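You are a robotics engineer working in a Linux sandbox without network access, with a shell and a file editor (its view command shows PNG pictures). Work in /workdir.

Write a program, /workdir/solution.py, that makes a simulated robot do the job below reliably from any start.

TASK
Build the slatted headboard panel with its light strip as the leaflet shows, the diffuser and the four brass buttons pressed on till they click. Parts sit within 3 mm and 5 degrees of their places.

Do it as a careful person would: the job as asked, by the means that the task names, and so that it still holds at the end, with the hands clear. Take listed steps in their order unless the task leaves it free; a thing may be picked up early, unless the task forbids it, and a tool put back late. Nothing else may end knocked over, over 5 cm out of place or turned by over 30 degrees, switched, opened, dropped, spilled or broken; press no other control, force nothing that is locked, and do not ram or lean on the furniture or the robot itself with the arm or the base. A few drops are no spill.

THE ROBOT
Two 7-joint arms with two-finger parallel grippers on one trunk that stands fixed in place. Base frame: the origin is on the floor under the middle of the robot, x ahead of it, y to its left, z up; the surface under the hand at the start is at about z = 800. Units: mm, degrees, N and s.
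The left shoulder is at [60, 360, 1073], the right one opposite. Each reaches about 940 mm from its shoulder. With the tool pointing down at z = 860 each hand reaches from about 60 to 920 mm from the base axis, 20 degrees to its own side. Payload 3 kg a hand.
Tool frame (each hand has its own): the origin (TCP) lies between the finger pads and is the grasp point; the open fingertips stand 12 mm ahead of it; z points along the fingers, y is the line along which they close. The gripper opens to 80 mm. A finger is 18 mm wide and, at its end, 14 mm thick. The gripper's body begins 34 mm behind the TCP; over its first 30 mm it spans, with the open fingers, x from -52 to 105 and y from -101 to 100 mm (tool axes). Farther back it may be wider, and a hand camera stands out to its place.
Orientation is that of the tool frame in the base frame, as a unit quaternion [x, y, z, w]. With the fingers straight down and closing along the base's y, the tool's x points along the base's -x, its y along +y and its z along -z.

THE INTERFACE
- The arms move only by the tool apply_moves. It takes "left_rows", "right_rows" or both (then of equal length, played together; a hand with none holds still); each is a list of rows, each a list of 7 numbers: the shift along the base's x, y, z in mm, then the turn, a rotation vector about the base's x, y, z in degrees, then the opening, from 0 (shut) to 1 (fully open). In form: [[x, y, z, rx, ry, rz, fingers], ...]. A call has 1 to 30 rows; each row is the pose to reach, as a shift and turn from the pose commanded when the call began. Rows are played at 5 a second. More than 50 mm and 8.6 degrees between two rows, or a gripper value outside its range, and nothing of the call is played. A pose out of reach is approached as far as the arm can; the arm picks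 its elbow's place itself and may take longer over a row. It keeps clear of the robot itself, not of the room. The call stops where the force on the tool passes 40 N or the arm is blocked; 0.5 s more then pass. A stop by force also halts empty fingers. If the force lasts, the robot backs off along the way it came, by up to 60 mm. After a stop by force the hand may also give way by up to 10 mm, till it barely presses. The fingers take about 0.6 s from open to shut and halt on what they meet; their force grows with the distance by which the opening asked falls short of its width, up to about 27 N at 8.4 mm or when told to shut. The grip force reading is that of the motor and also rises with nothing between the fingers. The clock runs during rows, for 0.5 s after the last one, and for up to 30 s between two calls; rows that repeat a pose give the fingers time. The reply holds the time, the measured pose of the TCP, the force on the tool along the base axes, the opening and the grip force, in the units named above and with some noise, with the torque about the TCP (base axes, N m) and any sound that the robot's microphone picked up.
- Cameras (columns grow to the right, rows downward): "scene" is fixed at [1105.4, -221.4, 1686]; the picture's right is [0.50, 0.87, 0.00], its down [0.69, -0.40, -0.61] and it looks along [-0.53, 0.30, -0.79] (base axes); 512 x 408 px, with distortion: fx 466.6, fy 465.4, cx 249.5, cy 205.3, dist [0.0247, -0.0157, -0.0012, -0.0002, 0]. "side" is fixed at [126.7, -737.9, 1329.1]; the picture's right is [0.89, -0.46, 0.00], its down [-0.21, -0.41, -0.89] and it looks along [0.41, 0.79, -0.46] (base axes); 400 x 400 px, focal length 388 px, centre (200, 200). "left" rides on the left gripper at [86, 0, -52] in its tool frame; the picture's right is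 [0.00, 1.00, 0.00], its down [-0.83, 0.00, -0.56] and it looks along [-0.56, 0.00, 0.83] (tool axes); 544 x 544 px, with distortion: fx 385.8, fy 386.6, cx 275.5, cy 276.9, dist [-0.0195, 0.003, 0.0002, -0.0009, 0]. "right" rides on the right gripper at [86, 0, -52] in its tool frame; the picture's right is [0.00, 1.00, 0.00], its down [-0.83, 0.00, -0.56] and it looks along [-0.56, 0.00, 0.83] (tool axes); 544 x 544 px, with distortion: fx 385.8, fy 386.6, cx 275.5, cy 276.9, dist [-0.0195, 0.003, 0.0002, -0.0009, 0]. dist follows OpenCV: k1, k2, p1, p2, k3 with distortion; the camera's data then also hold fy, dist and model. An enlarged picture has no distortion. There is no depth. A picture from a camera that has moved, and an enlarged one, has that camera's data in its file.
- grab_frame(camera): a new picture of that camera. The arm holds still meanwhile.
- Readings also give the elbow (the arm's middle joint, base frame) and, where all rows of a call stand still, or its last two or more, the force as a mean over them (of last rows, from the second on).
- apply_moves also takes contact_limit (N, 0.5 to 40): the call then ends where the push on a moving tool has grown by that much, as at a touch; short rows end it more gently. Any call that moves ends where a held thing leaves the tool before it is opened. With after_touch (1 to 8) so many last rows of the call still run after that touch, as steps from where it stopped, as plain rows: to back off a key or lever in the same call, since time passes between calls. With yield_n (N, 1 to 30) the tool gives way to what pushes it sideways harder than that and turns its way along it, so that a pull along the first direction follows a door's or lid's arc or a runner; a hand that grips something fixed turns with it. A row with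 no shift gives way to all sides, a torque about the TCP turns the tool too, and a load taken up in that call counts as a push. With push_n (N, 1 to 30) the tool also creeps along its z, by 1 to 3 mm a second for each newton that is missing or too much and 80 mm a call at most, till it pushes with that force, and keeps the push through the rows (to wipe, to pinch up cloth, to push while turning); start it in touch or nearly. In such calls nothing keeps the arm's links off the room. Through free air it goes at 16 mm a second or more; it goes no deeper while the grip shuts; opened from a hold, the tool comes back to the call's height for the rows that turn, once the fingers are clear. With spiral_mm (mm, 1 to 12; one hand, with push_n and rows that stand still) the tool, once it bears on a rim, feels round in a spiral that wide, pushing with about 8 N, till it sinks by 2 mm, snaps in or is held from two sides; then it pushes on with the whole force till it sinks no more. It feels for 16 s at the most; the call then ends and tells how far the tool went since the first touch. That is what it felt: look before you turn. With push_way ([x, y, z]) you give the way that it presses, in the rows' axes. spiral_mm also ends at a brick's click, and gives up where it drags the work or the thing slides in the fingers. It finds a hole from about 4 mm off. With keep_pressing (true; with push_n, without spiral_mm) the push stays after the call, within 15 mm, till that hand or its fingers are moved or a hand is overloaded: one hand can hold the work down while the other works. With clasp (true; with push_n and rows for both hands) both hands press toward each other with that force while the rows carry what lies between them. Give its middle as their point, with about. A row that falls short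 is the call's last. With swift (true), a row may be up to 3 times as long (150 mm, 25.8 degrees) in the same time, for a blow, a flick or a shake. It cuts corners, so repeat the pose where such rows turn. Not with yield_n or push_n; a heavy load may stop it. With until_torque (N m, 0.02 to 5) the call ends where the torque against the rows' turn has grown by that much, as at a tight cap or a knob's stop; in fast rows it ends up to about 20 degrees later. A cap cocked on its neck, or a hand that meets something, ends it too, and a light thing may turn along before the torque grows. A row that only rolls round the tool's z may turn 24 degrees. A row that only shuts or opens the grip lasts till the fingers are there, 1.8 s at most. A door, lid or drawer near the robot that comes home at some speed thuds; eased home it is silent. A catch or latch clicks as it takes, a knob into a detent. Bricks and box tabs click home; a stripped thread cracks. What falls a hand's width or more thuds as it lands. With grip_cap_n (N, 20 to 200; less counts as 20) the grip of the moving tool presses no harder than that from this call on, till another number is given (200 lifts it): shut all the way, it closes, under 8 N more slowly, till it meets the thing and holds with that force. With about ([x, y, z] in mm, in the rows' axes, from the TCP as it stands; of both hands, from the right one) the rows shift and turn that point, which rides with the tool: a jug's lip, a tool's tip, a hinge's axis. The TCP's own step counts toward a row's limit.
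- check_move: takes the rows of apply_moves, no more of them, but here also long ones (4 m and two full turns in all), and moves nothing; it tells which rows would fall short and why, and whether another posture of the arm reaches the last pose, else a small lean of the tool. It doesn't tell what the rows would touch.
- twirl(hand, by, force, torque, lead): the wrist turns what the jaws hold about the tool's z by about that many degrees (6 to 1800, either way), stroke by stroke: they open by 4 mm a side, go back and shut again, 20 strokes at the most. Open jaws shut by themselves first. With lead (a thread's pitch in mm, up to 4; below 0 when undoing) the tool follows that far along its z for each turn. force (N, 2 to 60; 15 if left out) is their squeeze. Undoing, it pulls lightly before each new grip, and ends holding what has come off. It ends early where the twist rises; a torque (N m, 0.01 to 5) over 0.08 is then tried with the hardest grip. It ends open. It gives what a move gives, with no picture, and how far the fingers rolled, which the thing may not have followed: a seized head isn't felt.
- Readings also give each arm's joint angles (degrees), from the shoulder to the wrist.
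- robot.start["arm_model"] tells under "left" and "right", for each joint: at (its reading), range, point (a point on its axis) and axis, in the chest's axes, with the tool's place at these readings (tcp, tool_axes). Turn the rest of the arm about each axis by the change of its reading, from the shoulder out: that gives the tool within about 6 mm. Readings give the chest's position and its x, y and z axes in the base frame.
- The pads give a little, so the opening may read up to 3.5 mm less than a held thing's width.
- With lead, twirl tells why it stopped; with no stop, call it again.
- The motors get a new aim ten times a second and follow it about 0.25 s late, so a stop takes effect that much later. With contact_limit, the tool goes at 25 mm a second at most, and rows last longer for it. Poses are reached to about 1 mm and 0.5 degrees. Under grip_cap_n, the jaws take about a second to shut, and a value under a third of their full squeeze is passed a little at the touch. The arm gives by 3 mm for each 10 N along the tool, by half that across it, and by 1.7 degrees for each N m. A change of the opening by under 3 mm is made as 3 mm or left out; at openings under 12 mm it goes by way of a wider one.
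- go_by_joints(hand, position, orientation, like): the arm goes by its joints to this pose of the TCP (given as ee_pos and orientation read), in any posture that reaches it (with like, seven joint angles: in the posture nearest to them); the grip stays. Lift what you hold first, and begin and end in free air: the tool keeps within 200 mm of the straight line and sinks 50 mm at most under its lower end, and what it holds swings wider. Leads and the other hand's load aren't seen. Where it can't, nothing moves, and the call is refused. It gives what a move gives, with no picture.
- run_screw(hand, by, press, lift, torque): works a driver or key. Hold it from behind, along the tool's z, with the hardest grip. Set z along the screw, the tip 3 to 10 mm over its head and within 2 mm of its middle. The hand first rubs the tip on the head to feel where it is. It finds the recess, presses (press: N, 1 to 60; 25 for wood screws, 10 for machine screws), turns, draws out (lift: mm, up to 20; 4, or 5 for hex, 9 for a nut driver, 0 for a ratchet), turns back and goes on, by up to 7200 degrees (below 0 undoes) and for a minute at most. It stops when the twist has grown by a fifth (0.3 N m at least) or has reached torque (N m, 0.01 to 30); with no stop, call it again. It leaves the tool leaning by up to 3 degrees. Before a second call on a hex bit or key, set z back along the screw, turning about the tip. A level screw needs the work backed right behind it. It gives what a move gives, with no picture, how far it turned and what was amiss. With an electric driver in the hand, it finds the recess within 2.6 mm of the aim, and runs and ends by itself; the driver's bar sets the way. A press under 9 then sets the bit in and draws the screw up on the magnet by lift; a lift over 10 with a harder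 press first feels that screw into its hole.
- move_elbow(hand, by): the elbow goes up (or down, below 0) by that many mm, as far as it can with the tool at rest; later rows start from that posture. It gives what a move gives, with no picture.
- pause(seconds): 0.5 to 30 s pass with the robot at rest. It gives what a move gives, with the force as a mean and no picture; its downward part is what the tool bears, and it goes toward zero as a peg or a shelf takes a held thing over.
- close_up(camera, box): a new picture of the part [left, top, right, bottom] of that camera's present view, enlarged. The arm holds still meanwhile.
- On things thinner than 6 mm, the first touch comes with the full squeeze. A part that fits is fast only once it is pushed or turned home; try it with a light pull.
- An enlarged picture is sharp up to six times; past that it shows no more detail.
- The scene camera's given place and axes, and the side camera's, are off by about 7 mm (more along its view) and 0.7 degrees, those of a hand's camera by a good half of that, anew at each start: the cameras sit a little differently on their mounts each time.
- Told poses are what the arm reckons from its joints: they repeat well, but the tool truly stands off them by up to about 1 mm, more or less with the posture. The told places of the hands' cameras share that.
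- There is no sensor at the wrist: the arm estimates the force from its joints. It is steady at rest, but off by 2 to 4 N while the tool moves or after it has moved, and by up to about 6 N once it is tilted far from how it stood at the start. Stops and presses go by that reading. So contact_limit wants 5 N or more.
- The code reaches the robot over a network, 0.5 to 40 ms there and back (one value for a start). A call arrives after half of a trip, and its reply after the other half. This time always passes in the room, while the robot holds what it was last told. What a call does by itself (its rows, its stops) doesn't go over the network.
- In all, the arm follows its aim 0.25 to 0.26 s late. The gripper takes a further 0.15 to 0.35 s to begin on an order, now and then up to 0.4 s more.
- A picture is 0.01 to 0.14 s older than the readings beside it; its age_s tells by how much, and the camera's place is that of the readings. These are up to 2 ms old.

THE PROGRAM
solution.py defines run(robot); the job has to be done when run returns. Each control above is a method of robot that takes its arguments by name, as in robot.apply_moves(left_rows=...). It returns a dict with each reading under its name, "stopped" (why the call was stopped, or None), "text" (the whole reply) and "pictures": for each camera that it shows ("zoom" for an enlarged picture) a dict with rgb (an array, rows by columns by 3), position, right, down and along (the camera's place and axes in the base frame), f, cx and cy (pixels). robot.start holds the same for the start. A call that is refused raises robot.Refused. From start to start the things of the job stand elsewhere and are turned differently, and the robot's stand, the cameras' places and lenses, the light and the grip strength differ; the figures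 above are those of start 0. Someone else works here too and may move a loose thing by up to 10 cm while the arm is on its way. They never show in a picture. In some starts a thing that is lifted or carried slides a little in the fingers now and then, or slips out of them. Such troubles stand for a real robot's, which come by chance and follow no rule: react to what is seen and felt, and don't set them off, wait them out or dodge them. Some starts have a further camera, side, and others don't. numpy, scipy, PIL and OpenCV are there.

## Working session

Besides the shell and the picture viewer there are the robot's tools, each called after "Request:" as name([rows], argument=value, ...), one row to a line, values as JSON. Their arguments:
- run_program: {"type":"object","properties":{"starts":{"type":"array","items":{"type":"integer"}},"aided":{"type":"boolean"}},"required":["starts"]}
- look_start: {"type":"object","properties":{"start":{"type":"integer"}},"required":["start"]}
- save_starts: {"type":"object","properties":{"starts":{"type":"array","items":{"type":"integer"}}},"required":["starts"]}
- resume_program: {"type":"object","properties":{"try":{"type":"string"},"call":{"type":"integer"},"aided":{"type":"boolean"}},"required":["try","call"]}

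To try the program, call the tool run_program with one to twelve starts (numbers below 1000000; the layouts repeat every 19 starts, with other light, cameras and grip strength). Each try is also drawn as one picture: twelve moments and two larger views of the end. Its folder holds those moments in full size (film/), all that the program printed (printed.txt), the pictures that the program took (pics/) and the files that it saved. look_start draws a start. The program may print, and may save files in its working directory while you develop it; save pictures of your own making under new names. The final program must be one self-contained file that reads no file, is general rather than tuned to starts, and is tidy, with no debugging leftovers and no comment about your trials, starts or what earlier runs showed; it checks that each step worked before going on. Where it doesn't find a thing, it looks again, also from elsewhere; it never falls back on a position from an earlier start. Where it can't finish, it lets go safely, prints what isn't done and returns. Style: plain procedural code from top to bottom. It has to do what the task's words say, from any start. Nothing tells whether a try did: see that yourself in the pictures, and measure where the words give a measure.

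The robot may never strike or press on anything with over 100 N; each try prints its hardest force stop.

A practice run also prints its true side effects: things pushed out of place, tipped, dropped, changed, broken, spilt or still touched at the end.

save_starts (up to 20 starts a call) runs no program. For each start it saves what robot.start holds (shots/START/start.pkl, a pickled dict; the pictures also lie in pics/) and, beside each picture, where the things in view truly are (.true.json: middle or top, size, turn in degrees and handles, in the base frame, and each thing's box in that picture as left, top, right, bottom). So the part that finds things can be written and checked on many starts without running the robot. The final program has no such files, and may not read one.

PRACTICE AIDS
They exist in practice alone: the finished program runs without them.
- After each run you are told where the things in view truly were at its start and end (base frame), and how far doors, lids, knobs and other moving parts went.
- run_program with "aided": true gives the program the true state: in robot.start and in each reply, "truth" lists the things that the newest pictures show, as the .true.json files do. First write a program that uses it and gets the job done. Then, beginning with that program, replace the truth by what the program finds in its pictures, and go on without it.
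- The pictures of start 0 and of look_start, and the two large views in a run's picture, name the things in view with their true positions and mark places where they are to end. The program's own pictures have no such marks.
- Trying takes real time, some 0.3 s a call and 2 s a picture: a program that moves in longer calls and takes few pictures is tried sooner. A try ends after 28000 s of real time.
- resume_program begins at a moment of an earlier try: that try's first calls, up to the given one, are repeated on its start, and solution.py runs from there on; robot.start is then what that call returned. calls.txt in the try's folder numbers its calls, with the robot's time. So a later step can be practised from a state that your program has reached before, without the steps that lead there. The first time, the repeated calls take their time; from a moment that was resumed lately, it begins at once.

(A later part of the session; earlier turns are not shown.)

Request:
run_program(starts=[40])

```text
start 40: the program ran to its end; ended at 1228 s after 645 calls; force stops 2, the hardest at 40 N; side effects: drill driver was pushed out of place; picture: runs/010_start40/film.png
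truly, at the start (base frame, mm): notched batten middle [452.0, -170.0, 822.0], turned 0.0 degrees; oak capping rail middle [452.0, -280.0, 831.0], turned 0.0 degrees; notched batten middle [452.0, -223.0, 822.0], turned 0.0 degrees; oak capping rail middle [452.0, -342.0, 831.0], turned 0.0 degrees; walnut slat middle [322.0, 305.0, 825.0], turned 0.0 degrees; oak slat middle [373.0, 305.0, 825.0], turned 0.0 degrees; oak slat middle [424.0, 305.0, 825.0], turned 0.0 degrees; oak slat middle [475.0, 305.0, 825.0], turned 0.0 degrees; walnut slat middle [526.0, 305.0, 825.0], turned 0.0 degrees; oak slat middle [641.0, 332.0, 820.0], turned -144.0 degrees; aluminium light channel middle [454.0, 479.0, 821.0], turned 91.0 degrees; light strip middle [322.0, 118.0, 817.0], turned 0.0 degrees; opal diffuser middle [322.0, -58.0, 816.0], turned 0.0 degrees; brass cover button middle [643.0, -290.0, 807.0], turned -176.0 degrees; brass cover button middle [375.0, -457.0, 807.0], turned -93.0 degrees; brass cover button middle [493.0, -386.0, 819.0], turned 85.0 degrees
truly, at the end (base frame, mm): notched batten middle [526.0, 30.0, 834.0], turned 90.0 degrees; oak capping rail middle [569.0, 30.0, 848.0], turned 90.0 degrees; notched batten middle [452.0, -223.0, 822.0], turned 0.0 degrees; oak capping rail middle [392.0, 30.0, 843.0], turned -90.0 degrees; walnut slat middle [480.0, -42.0, 841.0], turned -90.0 degrees; oak slat middle [480.0, 65.0, 841.0], turned -89.0 degrees; oak slat middle [480.0, -5.0, 841.0], turned 89.0 degrees; oak slat middle [480.0, -84.0, 845.0], turned 90.0 degrees; walnut slat middle [480.0, 102.0, 841.0], turned 90.0 degrees; oak slat middle [480.0, 139.0, 841.0], turned -91.0 degrees; aluminium light channel middle [480.0, 29.0, 836.0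], turned 92.0 degrees; light strip middle [322.0, 118.0, 817.0], turned 0.0 degrees; opal diffuser middle [480.0, 29.0, 850.0], turned 93.0 degrees; brass cover button middle [417.0, 81.0, 833.0], turned -179.0 degrees; brass cover button middle [388.0, 140.0, 870.0], turned -122.0 degrees; brass cover button middle [388.0, -80.0, 870.0], turned 45.0 degrees
79.9, 84.8, -9.0] 105.91
[491]   lowered [ 1.67 -0.99 50.94] [0.8, -0.8, 1.3] stopped in row 14 (right hand): the force on the tool changed by as much as was asked; the commanded pose now lies on the row's line, as far along as the tool got
[495] SHORT right [-82.  88. 144.] 40.36 22.2 None [163.7, -75.9, -89.3, 113.8, -76.8, 85.1, -14.3] 156.64
[497] SHORT right [-73.  82. 144.] 4.38 11.52 None [163.6, -68.7, -89.2, 111.0, -68.3, 83.6, 62.7] 156.64
[501] inspect button [-104.9 -486.9  -15.8] yaw -0.0 tilt 0.5 clarity 0.82
[503] pick button right cost 6.43 room 2 open 34.0 hold [ 0.  -0.   8.5] fix [-1.42  0.61 -0.06] 0.0 support 0.83 49
[506]   gap 17.0
[509]   hold change [0.29 0.62 0.92] [4.12 5.19 0.19] merit 0.86 5
[517]   hover miss [-0.3   0.36] 3
[518]   SOUND ['heard: snap']
[518]   lowered [0.34 0.41 1.27] [1.0, -1.2, -1.2] stopped in row 8 (right hand): the force on the tool changed by as much as was asked; the commanded pose now lies on the row's line, as far along as the tool got
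[523]   press 8 -0.0 [-0.1, -0.7, 1.8] 0
[524]   press 16 -0.0 [0.5, -0.1, 1.5] 0
[525]   press 24 -0.0 [-0.3, -1.6, 1.2] 0
[526]   press 34 -0.0 [-1.7, -3.6, 5.5] 0
[531]   seated button [ 0.8  -0.16  1.66] [1.16 0.04 0.05] 0.73
[531] ==== step 15 button cpu 211
[535] scan bat(-28,-253|0.87)
[540] scan bat(-28,-253|0.87)
[545] scan bat(-28,-253|0.87)
[549] scan bat(-28,-253|0.87)
[554] scan bat(-28,-253|0.87)
[558] scan bat(-28,-253|0.87)
[563] scan bat(-28,-253|0.87)
[567] scan bat(-28,-253|0.87)
[572] scan bat(-28,-253|0.87)
[576] scan bat(-28,-253|0.87)
[580] scan bat(-28,-253|0.87)
[585] scan bat(-28,-253|0.87)
[585] ==== step 16 button cpu 227
[589] scan bat(-28,-253|0.87)
[594] scan bat(-28,-253|0.87)
[599] scan bat(-28,-253|0.87)
[603] scan bat(-28,-253|0.87)
[608] scan bat(-28,-253|0.87)
[612] scan bat(-28,-253|0.87) but(370,377|0.67)
[613] SHORT left [283. 395. 145.] 22.48 5.1 stopped in row 7 (left hand): the force on the tool passed its limit at 40 N (the readings are from after the stop); the commanded pose is now the measured one [-9.6, 23.8, 3.4, 103.3, 4.2, 40.4, -23.4] 102.37
[615] SHORT left [281. 380. 145.] 6.71 0.63 None [-5.1, 24.8, 1.0, 104.7, 3.6, 32.8, -8.7] 97.0
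[617] SHORT left [-151.  609.  356.] 6.8 0.91 None [-25.6, -32.0, -16.2, 133.4, -9.6, 78.1, -17.1] 221.95
[622] scan bat(-28,-253|0.87)
[626] scan bat(-28,-253|0.87)
[631] scan bat(-28,-253|0.87)
[635] scan bat(-28,-253|0.87)
[639] scan bat(-28,-253|0.87)
[644] scan bat(-28,-253|0.87)
```

```bash
cd /workdir; ls; ls runs | tail -5; wc -l src/*; wc -l runs/010_start40/printed.txt; head -c 9000 runs/010_start40/printed.txt
```

```text
build.py
dbg.py
lib0.py
lib1.py
lib2.py
m1.py
m2.py
m3.py
m4.py
off.py
pics
runs
shots
solution.py
src
start0
t1.py
t2.py
t3.py
t4.py
t5.py
t6.py
t7.py
t8.py
tools.py
v
009_start34
009_start35
009_start36
009_start37
010_start40
   74 src/a_base.py
  155 src/b_shapes.py
  189 src/c_fit.py
   59 src/d_panel.py
  224 src/e_find.py
   60 src/f_buttons.py
  211 src/g_arm.py
  174 src/h_survey.py
  113 src/i_plan.py
  141 src/j_handle.py
   82 src/k_seat.py
   29 src/z_run.py
 1511 total
205 runs/010_start40/printed.txt
[5] leaflet [170.88   1.37] 0.99
[15] calibrated left 5 [-0.61  1.09  5.03 -0.14 -0.03  0.22  2.99 -1.28 -0.04 -0.    0.   -0.09] 0.12
[19] scan oak(-55,274|0.97) oak(-107,274|0.97) wal(46,275|0.90) oak(160,302|0.88) oak(-5,274|0.87) cha(-26,449|0.84) wal(-158,275|0.87)
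[30] calibrated right 5 [ 2.91  2.13 -0.45 -0.12 -0.38 -0.1   2.9  -0.82  0.2   0.    0.    0.07] 0.15
[34] scan oak(-55,274|0.97) oak(-107,274|0.97) wal(46,275|0.90) oak(160,302|0.88) oak(-5,274|0.87) cha(-26,449|0.84) wal(-158,275|0.87) dif(-158,-87|0.91) rai(-28,-371|0.91) bat(-28,-199|0.90) rai(-28,-309|0.90) bat(-28,-253|0.90) but(-106,-486|0.79) but(86,-418|0.78) but(164,-319|0.77) but(13,-416|0.86)
[38] scan oak(-55,274|0.97) oak(-107,274|0.97) wal(46,275|0.90) oak(160,302|0.88) oak(-5,274|0.87) cha(-26,449|0.84) wal(-158,275|0.87) dif(-158,-87|0.91) rai(-28,-371|0.91) bat(-28,-199|0.90) rai(-28,-309|0.90) bat(-28,-253|0.90) but(-106,-486|0.79) but(86,-418|0.78) but(164,-319|0.77) but(13,-416|0.86) str(-158,88|0.97)
[38] leaflet [170.59   1.56] 0.87
[38] ==== step 0 batten cpu 58
[42] inspect batten [ -28.5 -200.    -1.4] yaw 0.0 tilt 0.8 clarity 0.85
[44] pick batten right cost 4.08 room 2 open 31.0 hold [-0. -0.  5.] fix [ 0.29 -0.37  0.11] 0.43 support 0.82 314
[47]   gap 21.1
[50]   hold change [-0.4  -0.77  0.34] [-0.33 -0.41 -0.11] merit 0.79 9
[51]   hover miss [-0.03  0.11] 0
[52]   lowered [ 0.47 -0.19  1.08] [-0.6, -0.3, 1.3] stopped in row 9 (right hand): the force on the tool changed by as much as was asked; the commanded pose now lies on the row's line, as far along as the tool got
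[58]   seated batten [ 0.22 -0.18  0.55] [-0.03 -0.69  0.16] 0.84
[58] ==== step 1 batten cpu 64
[62] inspect batten [ -28.4 -253.1   -1.8] yaw -0.0 tilt 0.5 clarity 0.87
[62] NO PLAN batten
[62] ==== step 2 channel cpu 70
[67] inspect channel [-26.7 449.1  -2.1] yaw 1.2 tilt 0.1 clarity 0.82
[69] pick channel left cost 1.48 room 2 open 36.0 hold [-8.  0.  9.] fix [ 0.31 -0.07 -0.08] 0.87 support 0.93 178
[72]   gap 19.2
[75]   hold change [ 0.52  0.75 -0.3 ] [ 0.13  0.19 -0.07] merit 0.83 1.2
[82]   hover miss [-0.28 -0.12] 3
[83]   lowered [ 0.69  0.11 -0.37] [0.9, -1.2, 4.9] None
[89]   seated channel [ 0.03 -0.4  -1.67] [-2.22 -2.83  0.29] 0.91
[89] ==== step 3 strip cpu 72
[97] scan oak(-55,274|0.97) oak(-107,274|0.97) wal(46,275|0.90) oak(160,302|0.88) oak(-5,274|0.87) wal(-158,275|0.87) dif(-158,-87|0.91) rai(-28,-371|0.91) rai(-28,-309|0.90) but(-106,-486|0.79) but(86,-418|0.78) but(164,-319|0.77) but(13,-416|0.86) bat(-28,-253|0.87) str(-165,88|0.72)
[106] scan oak(-55,274|0.97) oak(-107,274|0.97) wal(46,275|0.90) oak(160,302|0.88) oak(-5,274|0.87) wal(-158,275|0.87) dif(-158,-87|0.91) rai(-28,-371|0.91) rai(-28,-309|0.90) but(-106,-486|0.79) but(86,-418|0.78) but(164,-319|0.77) but(13,-416|0.86) bat(-28,-253|0.87)
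[110] scan oak(-55,274|0.97) oak(-107,274|0.97) wal(46,275|0.90) oak(160,302|0.88) oak(-5,274|0.87) wal(-158,275|0.87) dif(-158,-87|0.91) rai(-28,-371|0.91) rai(-28,-309|0.90) but(-106,-486|0.79) but(86,-418|0.78) but(164,-319|0.77) but(13,-416|0.86) bat(-28,-253|0.87) str(-157,88|0.97)
[119] scan oak(-55,274|0.97) oak(-107,274|0.97) wal(46,275|0.90) oak(160,302|0.88) oak(-5,274|0.87) wal(-158,275|0.87) dif(-158,-87|0.91) rai(-28,-371|0.91) rai(-28,-309|0.90) but(-106,-486|0.79) but(86,-418|0.78) but(164,-319|0.77) but(13,-416|0.86) bat(-28,-253|0.87)
[124] scan oak(-55,274|0.97) oak(-107,274|0.97) wal(46,275|0.90) oak(160,302|0.88) oak(-5,274|0.87) wal(-158,275|0.87) dif(-158,-87|0.91) rai(-28,-371|0.91) rai(-28,-309|0.90) but(-106,-486|0.79) but(86,-418|0.78) but(164,-319|0.77) but(13,-416|0.86) bat(-28,-253|0.87)
[129] scan oak(-55,274|0.97) oak(-107,274|0.97) wal(46,275|0.90) oak(160,302|0.88) oak(-5,274|0.87) wal(-158,275|0.87) dif(-158,-87|0.91) rai(-28,-371|0.91) rai(-28,-309|0.90) but(-106,-486|0.79) but(86,-418|0.78) but(164,-319|0.77) but(13,-416|0.86) bat(-28,-253|0.87)
[133] scan oak(-55,274|0.97) oak(-107,274|0.97) wal(46,275|0.90) oak(160,302|0.88) oak(-5,274|0.87) wal(-158,275|0.87) dif(-158,-87|0.91) rai(-28,-371|0.91) rai(-28,-309|0.90) but(-106,-486|0.79) but(86,-418|0.78) but(164,-319|0.77) but(13,-416|0.86) bat(-28,-253|0.87)
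[138] scan oak(-55,274|0.97) oak(-107,274|0.97) wal(46,275|0.90) oak(160,302|0.88) oak(-5,274|0.87) wal(-158,275|0.87) dif(-158,-87|0.91) rai(-28,-371|0.91) rai(-28,-309|0.90) but(-106,-486|0.79) but(86,-418|0.78) but(164,-319|0.77) but(13,-416|0.86) bat(-28,-253|0.87)
[142] scan oak(-55,274|0.97) oak(-107,274|0.97) wal(46,275|0.90) oak(160,302|0.88) oak(-5,274|0.87) wal(-158,275|0.87) dif(-158,-87|0.91) rai(-28,-371|0.91) rai(-28,-309|0.90) but(-106,-486|0.79) but(86,-418|0.78) but(164,-319|0.77) but(13,-416|0.86) bat(-28,-253|0.87)
[146] scan oak(-55,274|0.97) oak(-107,274|0.97) wal(46,275|0.90) oak(160,302|0.88) oak(-5,274|0.87) wal(-158,275|0.87) dif(-158,-87|0.91) rai(-28,-371|0.91) rai(-28,-309|0.90) but(-106,-486|0.79) but(86,-418|0.78) but(164,-319|0.77) but(13,-416|0.86) bat(-28,-253|0.87) str(-157,88|0.86)
[155] scan oak(-55,274|0.97) oak(-107,274|0.97) wal(46,275|0.90) oak(160,302|0.88) oak(-5,274|0.87) wal(-158,275|0.87) dif(-158,-87|0.91) rai(-28,-371|0.91) rai(-28,-309|0.90) but(-106,-486|0.79) but(86,-418|0.78) but(164,-319|0.77) but(13,-416|0.86) bat(-28,-253|0.87)
[155] ==== step 4 diffuser cpu 93
[159] inspect diffuser [-158.2  -88.2   -6.2] yaw 90.0 tilt 0.1 clarity 0.91
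[162] pick diffuser left cost 9.5 room 2 open 36.0 hold [-18.    0.    9.5] fix [-0.29 -0.51 -0.96] 0.15 support 1.0 75
[165]   gap 19.4
[168]   hold change [-0.58  0.07  0.89] [ 0.08 -0.55 -0.6 ] merit 0.86 1.2
[171]   hover miss [-0.09 -0.18] 1
[172]   lowered [-0.14 -0.66  1.22] [0.6, -2.7, 1.5] stopped in row 5 (left hand): the force on the tool changed by as much as was asked; the commanded pose now lies on the row's line, as far along as the tool got
[177]   press 8 -0.76 [-0.3, -2.2, 0.7] 0
[178]   press 16 -0.96 [0.5, -1.3, 2.4] 0
[179]   SOUND ['heard: snap']
[179]   press 24 -1.96 [-1.3, -0.4, 4.4] 0
[180]   press 34 -2.56 [-6.6, 2.8, 31.6] 0
[182] SHORT left [ 1. -1. 82.] 14.83 0.88 None [39.6, 13.4, -1.5, 130.5, 0.7, 36.3, 37.5] 111.61
[186]   seated diffuser [-1.16  0.84 -1.93] [ 0.18 -2.6   0.98] 0.97
[186] ==== step 5 oak slat cpu 95
[190] inspect oak slat [ -5.  275.2   2.1] yaw 90.0 tilt 1.3 clarity 0.91
[192] pick oak slat left cost 1.67 room 2 open 36.0 hold [-8.   0.  13.5] fix [-0.47 -0.3  -0.27] 0.22 support 0.96 75
[195]   gap 19.2
[198]   hold change [-0.4  -0.84 -3.28] [-0.33 -1.9  -0.16] merit 0.86 5
[206]   hover miss [-0.14  0.67] 3
[207]   lowered [-0.8  -0.82  3.69] [0.3, -1.4, 0.9] stopped in row 8 (left hand): the force on the tool changed by as much as was asked; the commanded pose now lies on the row's line, as far along as the tool got
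[214]   seated oak slat [ 1.   -1.84  5.42] [-1.26 -0.61  0.35] 0.38
[214] ==== step 6 oak slat cpu 103
[218] inspect oak slat [-55.8 275.2   2.2] yaw 90.0 tilt 1.3 clarity 0.90
[220] pick oak slat left cost 2.38 room 2 open 36.0 hold [-8.   0.  13.5] fix [-0.34  0.11 -0.27] 0.35 support 0.93 75
[223]   gap 19.2
[226]   hold change [-1.07 -0.72 -0.08] [ 0.11  0.02 -0.01] merit 0.88 1.2
[231]   hover miss [ 0.14 -0.27] 2
[232]   lowered [ 0.15  0.05 -0.74] [1.8, -1.0, 2.5] None
[238]   seated oak slat [-0.59  0.27 -2.03] [-1.85 -2.61  0.27] 0.92
[238] ==== step 7 oak slat cpu 109
[242] inspect oak slat [-107.2  274.9    2.1] yaw 90.0 tilt 1.4 clarity 0.91
[245] pick oak slat right cost 7.62 room 2 open 36.0 hold [-8.   0.  13.5] fix [ 0.13 -0.83 -0.03] 0.36 support 0.94 76
[248]   gap 19.2
[251]   hold change [ 0.2   0.81 -0.56] [-0.05  0.03  0.26] merit 0.87 1.2
[259]   hover miss [-0.47 -0.04] 3
[260]   lowered [ 0.63  0.43 -1.08] [0.1, -0.2, 2.7] None
[266]   seated oak slat [ 0.13  0.12 -2.87] [ 1.57 -2.87 -0.73] 0.8
[266] ==== step 8 oak slat cpu 113
[271] inspect oak slat [160.1 302.4  -2.7] yaw 126.2 tilt 5.6 clarity 0.92
[272] SHORT left [156. 308.  50.] 102.3 15.01 stopped in row 2 (left hand): the force on the tool passed its limit at 40 N (the readings are from after the stop); the commanded pose is now the measured one [-6.5, 10.3, 8.5, 120.3, -4.6, 50.6, -34.4] 121.49
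[277] inspect oak slat [160.6 302.5  -3. ] yaw 126.2 tilt 5.2 clarity 0.93
[279] pick oak slat left cost 1.38 room 2 open 36.0 hold [-8.   0.  13.5] fix [-0.17 -0.01 -0.1 ] 0.26 support 0.88 75
[282]   gap 19.2
[285]   hold change [-0.65 -0.65 -0.3 ] [ 0.16  0.08 -0.33] merit 0.88 1.2
[288]   hover miss [0.26 0.14] 1
[289]   lowered [ 0.4  -0.01 -0.71] [0.3, -1.6, 2.7] None
[295]   seated oak slat [-0.19 -0.28 -2.32] [-0.23 -2.73 -0.16] 0.93
[295] ==== step 9 walnut slat cpu 116
[299] inspect walnut slat [ 46.1 275.1   2.1] yaw 89.9 tilt 1.4 clarity 0.93
[301] pick walnut slat left cost 1.63 room 2 open 36.0 hold [-8.   0.  13.5] fix [ 0.1   0.17 -0.12] 0.48 support 0.94 75
[304]   gap 19.2
[306] SHORT left [ -8. -72.  68.] 263.71 68.48 stopped in row 4 (left hand): the held thi
```

```bash
cd /workdir; cat src/a_base.py src/b_shapes.py src/c_fit.py
```

```text
"""Builds the slatted headboard panel with its light strip.

Lengths are in mm, angles in degrees and poses are 4 x 4 matrices. Once the panel is found,
all poses are given in its frame: origin in the middle of its top face, x away from the robot.
A part's own frame lies in the middle of its bounding box, x along the part and z up.
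"""
import cv2
import numpy as np
from scipy.ndimage import gaussian_filter1d, maximum_filter1d
from scipy.spatial.transform import Rotation

HANDS = ('left', 'right')
SIDE = {'left': 1, 'right': -1}
BOARD_LEVEL = -12.0
TABLE_LEVEL = -24.0
SHORT_DOWELS = [(x, y) for x in (-45, 45) for y in (-133, 133)]
TALL_DOWELS = [(x, y) for x in (-93, 93) for y in (-110, 110)]
NOTCH_PITCH = 36.0

STATE = {}


# ---------------------------------------------------------------- poses

def shift(x=0.0, y=0.0, z=0.0):
    pose = np.eye(4)
    pose[:3, 3] = x, y, z
    return pose


def turn(x=0.0, y=0.0, z=0.0):
    """The pose that turns by this rotation vector."""
    pose = np.eye(4)
    pose[:3, :3] = Rotation.from_rotvec([x, y, z], degrees=True).as_matrix()
    return pose


def twist(values):
    return shift(*values[:3]) @ turn(*values[3:6])


def turn_vector(pose):
    return Rotation.from_matrix(pose[:3, :3]).as_rotvec(degrees=True)


def inverse(pose):
    return np.linalg.inv(pose)


def apply(pose, points):
    return np.asarray(points, float) @ pose[:3, :3].T + pose[:3, 3]


def length(vector):
    return np.linalg.norm(vector, axis=-1)


def heading(vector):
    return np.degrees(np.arctan2(vector[1], vector[0]))


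def tilt_of(pose):
    return np.degrees(np.arccos(np.clip(pose[2, 2], -1, 1)))


def apart(a, b):
    """Distance and angle between two poses."""
    return length(a[:3, 3] - b[:3, 3]), length(turn_vector(a @ inverse(b)))


def lattice(*axes):
    return np.stack(np.meshgrid(*axes, indexing='ij'), -1).reshape(-1, len(axes)).astype(float)


# ---------------------------------------------------------------- shapes
# An edge is a list of samples (point, direction); a box is (low corner, high corner).

def line(a, b):
    a, b = np.array(a, float), np.array(b, float)
    span = length(b - a)
    count = int(np.ceil(span / (3 if span < 45 else 6)))
    steps = (np.arange(count)[:, None] + 0.75) / (count + 0.5)
    return np.hstack([a + (b - a) * steps, np.tile((b - a) / span, (count, 1))])


def outline(corners):
    return [line(a, b) for a, b in zip(corners, corners[1:] + corners[:1])]


def rectangle(x, y, z, middle=0.0):
    return outline([(middle - x, -y, z), (middle + x, -y, z), (middle + x, y, z), (middle - x, y, z)])


def circle(x, y, z, radius, count=12):
    angle = np.arange(count) * 2 * np.pi / count
    cos, sin, zero = np.cos(angle), np.sin(angle), np.zeros(count)
    return np.stack([x + radius * cos, y + radius * sin, z + zero, -sin, cos, zero], 1)


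def prism(profile, half):
    """The edges of an (x, z) profile drawn out along y."""
    edges = [line((x, -half, z), (x, half, z)) for x, z in profile]
    for y in (-half, half):
        edges += outline([(x, y, z) for x, z in profile])
    return edges


def box(x0, x1, y0, y1, z0, z1):
    return np.array([[x0, y0, z0], [x1, y1, z1]], float)


def make_shape(size, edges, boxes, posts=()):
    """Posts are upright cylinders (x, y, radius, foot, top), whose outline depends on the view."""
    return {'size': np.array(size, float), 'edges': np.vstack(edges), 'boxes': np.array(boxes), 'posts': posts}


def bridge_shape(height, groove):
    """A slat or the channel: a bar with two notches underneath."""
    top, foot, notch = height / 2, -height / 2, 4 - height / 2
    underside = [(80, foot), (56.5, foot), (56.5, notch), (33.5, notch), (33.5, foot)]
    edges = prism([(-80, top), (80, top)] + underside + [(-x, z) for x, z in underside[::-1]], 10)
    boxes = [box(a, b, -10, 10, foot, top - groove) for a, b in ((-80, -56.5), (-33.5, 33.5), (56.5, 80))]
    boxes.append(box(-80, 80, -10, 10, notch, top - groove))
    if groove:
        edges += rectangle(65.5, 6.5, top) + rectangle(65.5, 6.5, top - groove)
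        boxes += [box(-80, 80, a, a + 3.5, notch, top) for a in (-10, 6.5)]
        boxes += [box(a, a + 14.5, -10, 10, notch, top) for a in (-80, 65.5)]
    return make_shape((160, 20, height), edges, boxes)


def batten_shape():
    profile, boxes, last = [(-147.5, -10), (-147.5, 10)], [box(-147.5, 147.5, -11, 11, -10, 0)], -147.5
    for notch in range(-3, 4):
        a, b = notch * NOTCH_PITCH - 10.5, notch * NOTCH_PITCH + 10.5
        profile += [(a - 1.5 * (notch > -3), 10), (a, 0), (b, 0), (b + 1.5 * (notch < 3), 10)]
        boxes.append(box(last, a, -11, 11, -10, 9))
        last = b
    edges = prism(profile + [(147.5, 10), (147.5, -10)], 11)
    edges += [circle(x, 0, z, 4.5) for x in (-133, 133) for z in (-10, 10)]
    return make_shape((295, 22, 20), edges, boxes + [box(last, 147.5, -11, 11, -10, 10)])


def rail_shape():
    """The lip points along +y."""
    edges = np.vstack(prism([(-16, -19), (-16, 19), (16, 19), (16, 15), (6, 15), (6, -19)], 150))
    holes = [circle(x, -5, z, 4.5, 16) for x in (-110, 110) for z in (-19, 19)]
    return make_shape((300, 32, 38), [edges[:, [1, 0, 2, 4, 3, 5]]] + holes,
                      [box(-150, 150, -16, 6, -19, 19), box(-150, 150, -16, 16, 15, 19)])


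def plain_shape(size, marks):
    x, y, z = np.array(size) / 2
    return make_shape(size, prism([(-x, -z), (-x, z), (x, z), (x, -z)], y) + marks, [box(-x, x, -y, y, -z, z)])


def panel_shape():
    """The frame lies in the middle of the top face."""
    posts = [(x, y, 4, 0, 11) for x, y in SHORT_DOWELS] + [(x, y, 4, 0, 45) for x, y in TALL_DOWELS]
    tips = [circle(x, y, top + 3, 2.4, 8) for x, y, _, _, top in posts]
    boxes = [box(x - 2.8, x + 2.8, y - 2.8, y + 2.8, 0, top) for x, y, _, _, top in posts]
    return make_shape((210, 300, 12), rectangle(105, 150, 0) + tips, boxes + [box(-105, 105, -150, 150, -12, 0)], posts)


def jig_shape():
    """The work board and the four corners that hold the panel, in the panel's frame."""
    corner = (box(75, 116, 150, 161, BOARD_LEVEL, 0), box(105, 116, 120, 161, BOARD_LEVEL, 0))
    corners = [np.sort(part * [x, y, 1], 0) for part in corner for x in (-1, 1) for y in (-1, 1)]
    return make_shape((340, 900, 12), rectangle(170, 450, BOARD_LEVEL, -40),
                      [box(-210, 130, -450, 450, TABLE_LEVEL, BOARD_LEVEL)] + corners)


def leaflet_shape():
    """The leaning card with its ruled boxes, and its foot plate. The frame lies in the middle of the lower edge."""
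    def on_card(y, up):
        return up * 0.5, y, up * 0.866

    edges = outline([on_card(-210, 7), on_card(210, 7), on_card(210, 304), on_card(-210, 304)])
    edges += [line(on_card(-202, up), on_card(202, up)) for up in (14.5, 102, 190, 278)]
    edges += [line(on_card(y, 15), on_card(y, 278)) for y in (-202, 101, 202)]
    steps = [box(up * 0.5 + 1, 160, -210, 210, 0, up * 0.866) for up in range(8, 305, 8)]
    return make_shape((160, 420, 264), edges, steps + [box(4, 200, -210, 210, 0, 3)])


LED_PLACES = (np.arange(8) - 3.5) * 15
SHAPES = {
    'panel': panel_shape(),
    'jig': jig_shape(),
    'leaflet': leaflet_shape(),
    'batten': batten_shape(),
    'channel': bridge_shape(18, 5),
    'strip': plain_shape((130, 12, 10.6), [edge for x in LED_PLACES for edge in rectangle(3, 3, 5.6, x)]),
    'diffuser': plain_shape((160, 20, 9), rectangle(65.5, 6.5, -4.5)),
    'oak slat': bridge_shape(27, 0),
    'walnut slat': bridge_shape(27, 0),
    'rail': rail_shape(),
    'button': make_shape((18, 18, 15), [circle(0, 0, -7.5, 9, 28)], [box(-8, 8, -8, 8, -7.5, 7.5)]),
}


def post_edges(eye, x, y, radius, foot, top):
    toward = np.arctan2(eye[1] - y, eye[0] - x)
    spread = np.arccos(min(radius / np.hypot(eye[0] - x, eye[1] - y), 1))
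    rims = [(x + radius * np.cos(angle), y + radius * np.sin(angle)) for angle in (toward - spread, toward + spread)]
    return [line((*rim, foot), (*rim, top)) for rim in rims]


def button_edges(eye):
    """What this eye sees of a button: the rims of its base, hole and dome, and its outline."""
    base, shoulder = SHAPES['button']['edges'], circle(0, 0, 3.7, 9, 28)
    outward = base[:, :3] * [1 / 9, 1 / 9, 0]
    side_seen = ((eye - base[:, :3]) * outward).sum(1) > 0
    dome_seen = ((eye - shoulder[:, :3]) * (outward + [0, 0, 1])).sum(1) > 0
    edges = [base[side_seen | (eye[2] < -7.5)], shoulder[side_seen | dome_seen]]
    if np.hypot(*eye[:2]) > 0.2 * length(eye):
        edges += post_edges(eye, 0, 0, 9, -7.5, 3.7)
    if eye[2] < -0.25 * length(eye):
        edges.append(circle(0, 0, -7.5, 4.2, 20))
    axes = np.linalg.svd([eye - [0, 0, -5]])[2][[1, 2, 0]]
    dome = circle(0, 0, 0, 12.5, 40).reshape(-1, 2, 3) @ axes + [[0, 0, -5], [0, 0, 0]]
    return np.vstack(edges + [dome[dome[:, 0, 2] > 4.5].reshape(-1, 6)])


def finger_boxes(gap):
    """Both fingers in the tool frame."""
    steps = ((14, -6, 12), (20, -15, -6), (26, -34, -15))
    one = [box(-9, 9, gap / 2, gap / 2 + thickness, back, front) for thickness, back, front in steps]
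    return np.array(one + [np.sort(part * [1, -1, 1], 0) for part in one])


# ---------------------------------------------------------------- fitting shapes to pictures

def make_view(hand, picture, tool, gap):
    told = shift(*picture['position'])
    left, _, right = np.linalg.svd(np.array([picture['right'], picture['down'], picture['along']]).T)
    told[:3, :3] = left @ right
    told = STATE['frame'][hand] @ told
    image = cv2.GaussianBlur(picture['rgb'].astype(np.float32), (0, 0), 0.7)
    return {'hand': hand, 'told': told, 'eye': told @ STATE['mount'][hand], 'tool': tool, 'gap': gap,
            'image': image, 'faint': 1.5 + 2 * np.median(length(np.diff(image, axis=1))),
            'focal': np.array([picture['f'], picture.get('fy') or picture['f']]),
            'centre': np.array([picture['cx'], picture['cy']]) - 0.5,
            'lens': np.zeros(5) if picture.get('dist') is None else np.array(picture['dist'])}


def pixels(view, points):
    """Where points given in the camera's frame lie in the picture."""
    x, y = (points[..., axis] / np.maximum(points[..., 2], 1) for axis in (0, 1))
    k1, k2, p1, p2, _ = view['lens']
    square = np.minimum(x * x + y * y, 2)
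    scale = 1 + k1 * square + k2 * square ** 2
    bent = [x * scale + 2 * p1 * x * y + p2 * (square + 2 * x * x), y * scale + p1 * (square + 2 * y * y) + 2 * p2 * x * y]
    return view['centre'] + view['focal'] * np.stack(bent, -1)


def project(view, points):
    return pixels(view, apply(inverse(view['eye']), points))


def ground_point(view, point, level):
    """Where the line of sight through the point meets this level."""
    eye = view['eye'][:3, 3]
    return eye + (point - eye) * (level - eye[2]) / (point[..., 2:] - eye[2])


def sample(image, spots):
    flat = spots.reshape(len(spots), -1, 2).astype(np.float32)
    values = cv2.remap(image, flat[..., 0], flat[..., 1], cv2.INTER_LINEAR, borderMode=cv2.BORDER_REPLICATE)
    return values.reshape(spots.shape[:-1] + image.shape[2:])


def behind(points, eye, pose, boxes, grow=-0.15):
    """Which points the boxes hide from the eye."""
    start = apply(inverse(pose), points)[:, None]
    ray = apply(inverse(pose), eye) - start + 1e-9
    a, b = (boxes[:, 0] - grow - start) / ray, (boxes[:, 1] + grow - start) / ray
    return (np.maximum(np.minimum(a, b).max(2), 0) < np.minimum(np.maximum(a, b).min(2), 1)).any(1)


def in_sight(view, points, things=()):
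    """Which points are in the picture and hidden neither by the fingers nor by these things."""
    spots, eye = project(view, points), view['eye'][:3, 3]
    seen = (spots.min(1) > 4) & (spots.max(1) < view['image'].shape[0] - 5)
    seen &= ~behind(points, eye, view['tool'], finger_boxes(view['gap'] + 1), 1)
    for thing in things:
        seen &= ~behind(points, eye, thing['pose'], SHAPES[thing['kind']]['boxes'])
    return seen


def visible_edges(view, kind, pose, others):
    """The samples of a shape's edges that this view shows, in the shape's frame."""
    eye, shape = apply(inverse(pose), view['eye'][:3, 3]), SHAPES[kind]
    if kind == 'button':
        edges = button_edges(eye)
    else:
        edges = np.vstack([shape['edges']] + [edge for post in shape['posts'] for edge in post_edges(eye, *post)])
        others = [{'kind': kind, 'pose': pose}, *others]
    ray = eye - edges[:, :3]
    across = length(np.cross(ray, edges[:, 3:])) > 0.25 * length(ray)
    return edges[across & in_sight(view, apply(pose, edges[:, :3]), others)]


def trace_edges(view, kind, pose, reach, others=()):
    """Samples the picture's contrast across each visible edge, reach mm to either side."""
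    edges = visible_edges(view, kind, pose, others)
    if len(edges) < 3:
        return None
    relative = inverse(view['eye']) @ pose
    points = edges[:, :3]
    spots = pixels(view, apply(relative, points))
    along = pixels(view, apply(relative, points + 0.2 * edges[:, 3:])) - spots
    along /= length(along)[:, None]
    normal = along[:, ::-1] * [-1, 1]
    scale = view['focal'][0] / np.maximum(apply(relative, points)[:, 2], 30)
    half = int(2 * min(max(reach * np.median(scale), 2), 70)) + 4
    steps = np.arange(-half - 1, half + 2) / 2
    grid = (spots[:, None, None] + steps[:, None, None] * normal[:, None, None]
            + np.array([-1.5, 0, 1.5])[:, None] * along[:, None, None])
    colours = sample(view['image'], grid).mean(2)
    contrast = length(colours[:, 2:] - colours[:, :-2])
    crest = (contrast / (maximum_filter1d(contrast, 7, axis=1) + 1e-6)) ** 4
    moved = [pixels(view, apply(relative @ twist(0.01 * step), points)) for step in np.eye(6)]
    slopes = np.stack([((other - spots) * normal).sum(1) / 0.01 for other in moved], 1)
    return {'view': view, 'points': points, 'lengthwise': abs(edges[:, 3]) > 0.99, 'spots': spots, 'normal': normal, 'scale': scale, 'half': half,
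            'contrast': contrast, 'ridge': crest * contrast ** 2 / (contrast ** 2 + view['faint'] ** 2), 'slopes': slopes}


def nearest_crests(trace, reach):
    """Offset in pixels, and weight, of the likeliest crest near each edge sample."""
    contrast, half = trace['contrast'], trace['half']
    steps = np.arange(-half + 1, half) / 2
    peak = (contrast[:, 1:-1] >= contrast[:, 2:]) & (contrast[:, 1:-1] >= contrast[:, :-2])
    width = np.maximum(0.6 * reach * trace['scale'], 1.0)[:, None]
    merit = peak * np.minimum(contrast[:, 1:-1], 20) * np.exp(-0.5 * (steps / width) ** 2)
    rows, best = np.arange(len(merit)), merit.argmax(1)
    before, at, after = (contrast[rows, best + step] for step in range(3))
    offset = steps[best] + 0.25 * (before - after) / np.minimum(before - 2 * at + after, -1e-6)
    return offset, (merit.max(1) > 1.2) * np.minimum(at / 12, 1)


def traces_of(views, kind, pose, reach, others):
    traces = [trace_edges(view, kind, pose, reach, others) for view in views]
    return [trace for trace in traces if trace]


def search_pose(views, kind, pose, spread, others=()):
    """The pose, within about this spread of shifts and turns, whose edges meet most contrast."""
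    spread = np.array(spread, float)
    size = SHAPES[kind]['size']
    sweeps = spread * [1, 1, 1, size[1] / 115, size[0] / 170, size[0] / 170]
    traces = traces_of(views, kind, pose, 2.2 * sweeps.max(), others)
    if not traces:
        return pose
    random = np.random.default_rng(0)
    elite, cover = np.zeros((1, 6)), np.diag(spread ** 2)
    coarseness = min(800 ** (-sweeps.max() / sweeps.sum()), 0.1)
    for stage in range(5 if coarseness > 0.02 else 2):
        tries = elite[random.integers(len(elite), size=800)] + random.multivariate_normal(np.zeros(6), cover, 800)
        tries = np.vstack([elite, tries])
        score = -0.5 * ((tries / (spread + 1e-6)) ** 2).sum(1)
        for trace in traces:
            ridge = gaussian_filter1d(trace['ridge'], max(coarseness * 0.65 ** stage * trace['half'], 1.2), axis=1)
            ridge = np.pad(ridge - ridge.mean(1, keepdims=True), ((0, 0), (1, 1)))
            index = np.clip(2 * trace['slopes'] @ tries.T + trace['half'] + 1.5, 0, ridge.shape[1] - 1).astype(int)
            score += np.take_along_axis(ridge, index, 1).sum(0)
        elite = tries[np.argsort(-score)[:25]]
        cover = 0.3 * np.cov(elite.T) + 0.1 * cover
    return pose @ twist(elite[0])


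def polish_pose(views, kind, pose, spread, others=(), reaches=(2, 1.2, 0.8)):
    """Least squares on the nearest crests; the spread says how far the given pose is trusted."""
    firmness, total = 1 / (np.array(spread, float) + 1e-4) ** 2, np.zeros(6)
    for reach in reaches:
        traces = traces_of(views, kind, pose, reach, others)
        if not traces:
            break
        offset, weight = np.hstack([nearest_crests(trace, reach) for trace in traces])
        slopes = np.vstack([trace['slopes'] for trace in traces])
        noise = np.hstack([np.maximum(0.2 * reach * trace['scale'], 0.4) for trace in traces])
        step = np.zeros(6)
        for _ in range(5):
            trust = weight / (noise ** 2 + (offset - slopes @ step) ** 2) / 4
            step = np.linalg.solve((slopes.T * trust) @ slopes + np.diag(firmness),
                                   slopes.T @ (trust * offset) - firmness * total)
        pose, total = pose @ twist(step), total + step
    return pose


def support(views, kind, pose, others=()):
    """How clearly (0 to 1) the pictures show each visible edge sample, and which samples run lengthwise."""
    values, lengthwise = [np.zeros(0)], [np.zeros(0, bool)]
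    for trace in traces_of(views, kind, pose, 1, others):
        slack = int(round(2 * max(0.75, 0.3 * np.median(trace['scale']))))
        values.append(trace['ridge'][:, trace['half'] - slack:trace['half'] + slack + 1].max(1))
        lengthwise.append(trace['lengthwise'])
    return np.hstack(values), np.hstack(lengthwise)


def clarity(views, kind, pose, others=()):
    """How far the pictures bear out both the long and the short edges of a shape."""
    values, lengthwise = support(views, kind, pose, others)
    return np.sqrt(np.prod([group.sum() / (len(group) + 1) for group in (values[lengthwise], values[~lengthwise])]))


def fit_pose(views, kind, pose, spread, others=()):
    return polish_pose(views, kind, search_pose(views, kind, pose, spread, others), spread, others)


def top_view(view, middle, half, step, others=()):
    """The picture laid onto a level square, rows along x. Also returns the points, and which are in sight."""
    offsets = np.arange(-half, half + step / 2, step)
    points = lattice(middle[0] + offsets, middle[1] + offsets, [middle[2]]).reshape(len(offsets), -1, 3)
    coarse = points[::4, ::4]
    seen = in_sight(view, ground_point(view, coarse.reshape(-1, 3), TABLE_LEVEL), others).reshape(coarse.shape[:2]).astype(np.uint8)
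    seen = cv2.resize(cv2.erode(seen, None), points.shape[:2], interpolation=cv2.INTER_NEAREST) > 0
    return sample(view['image'], project(view, points)), points, seen
```

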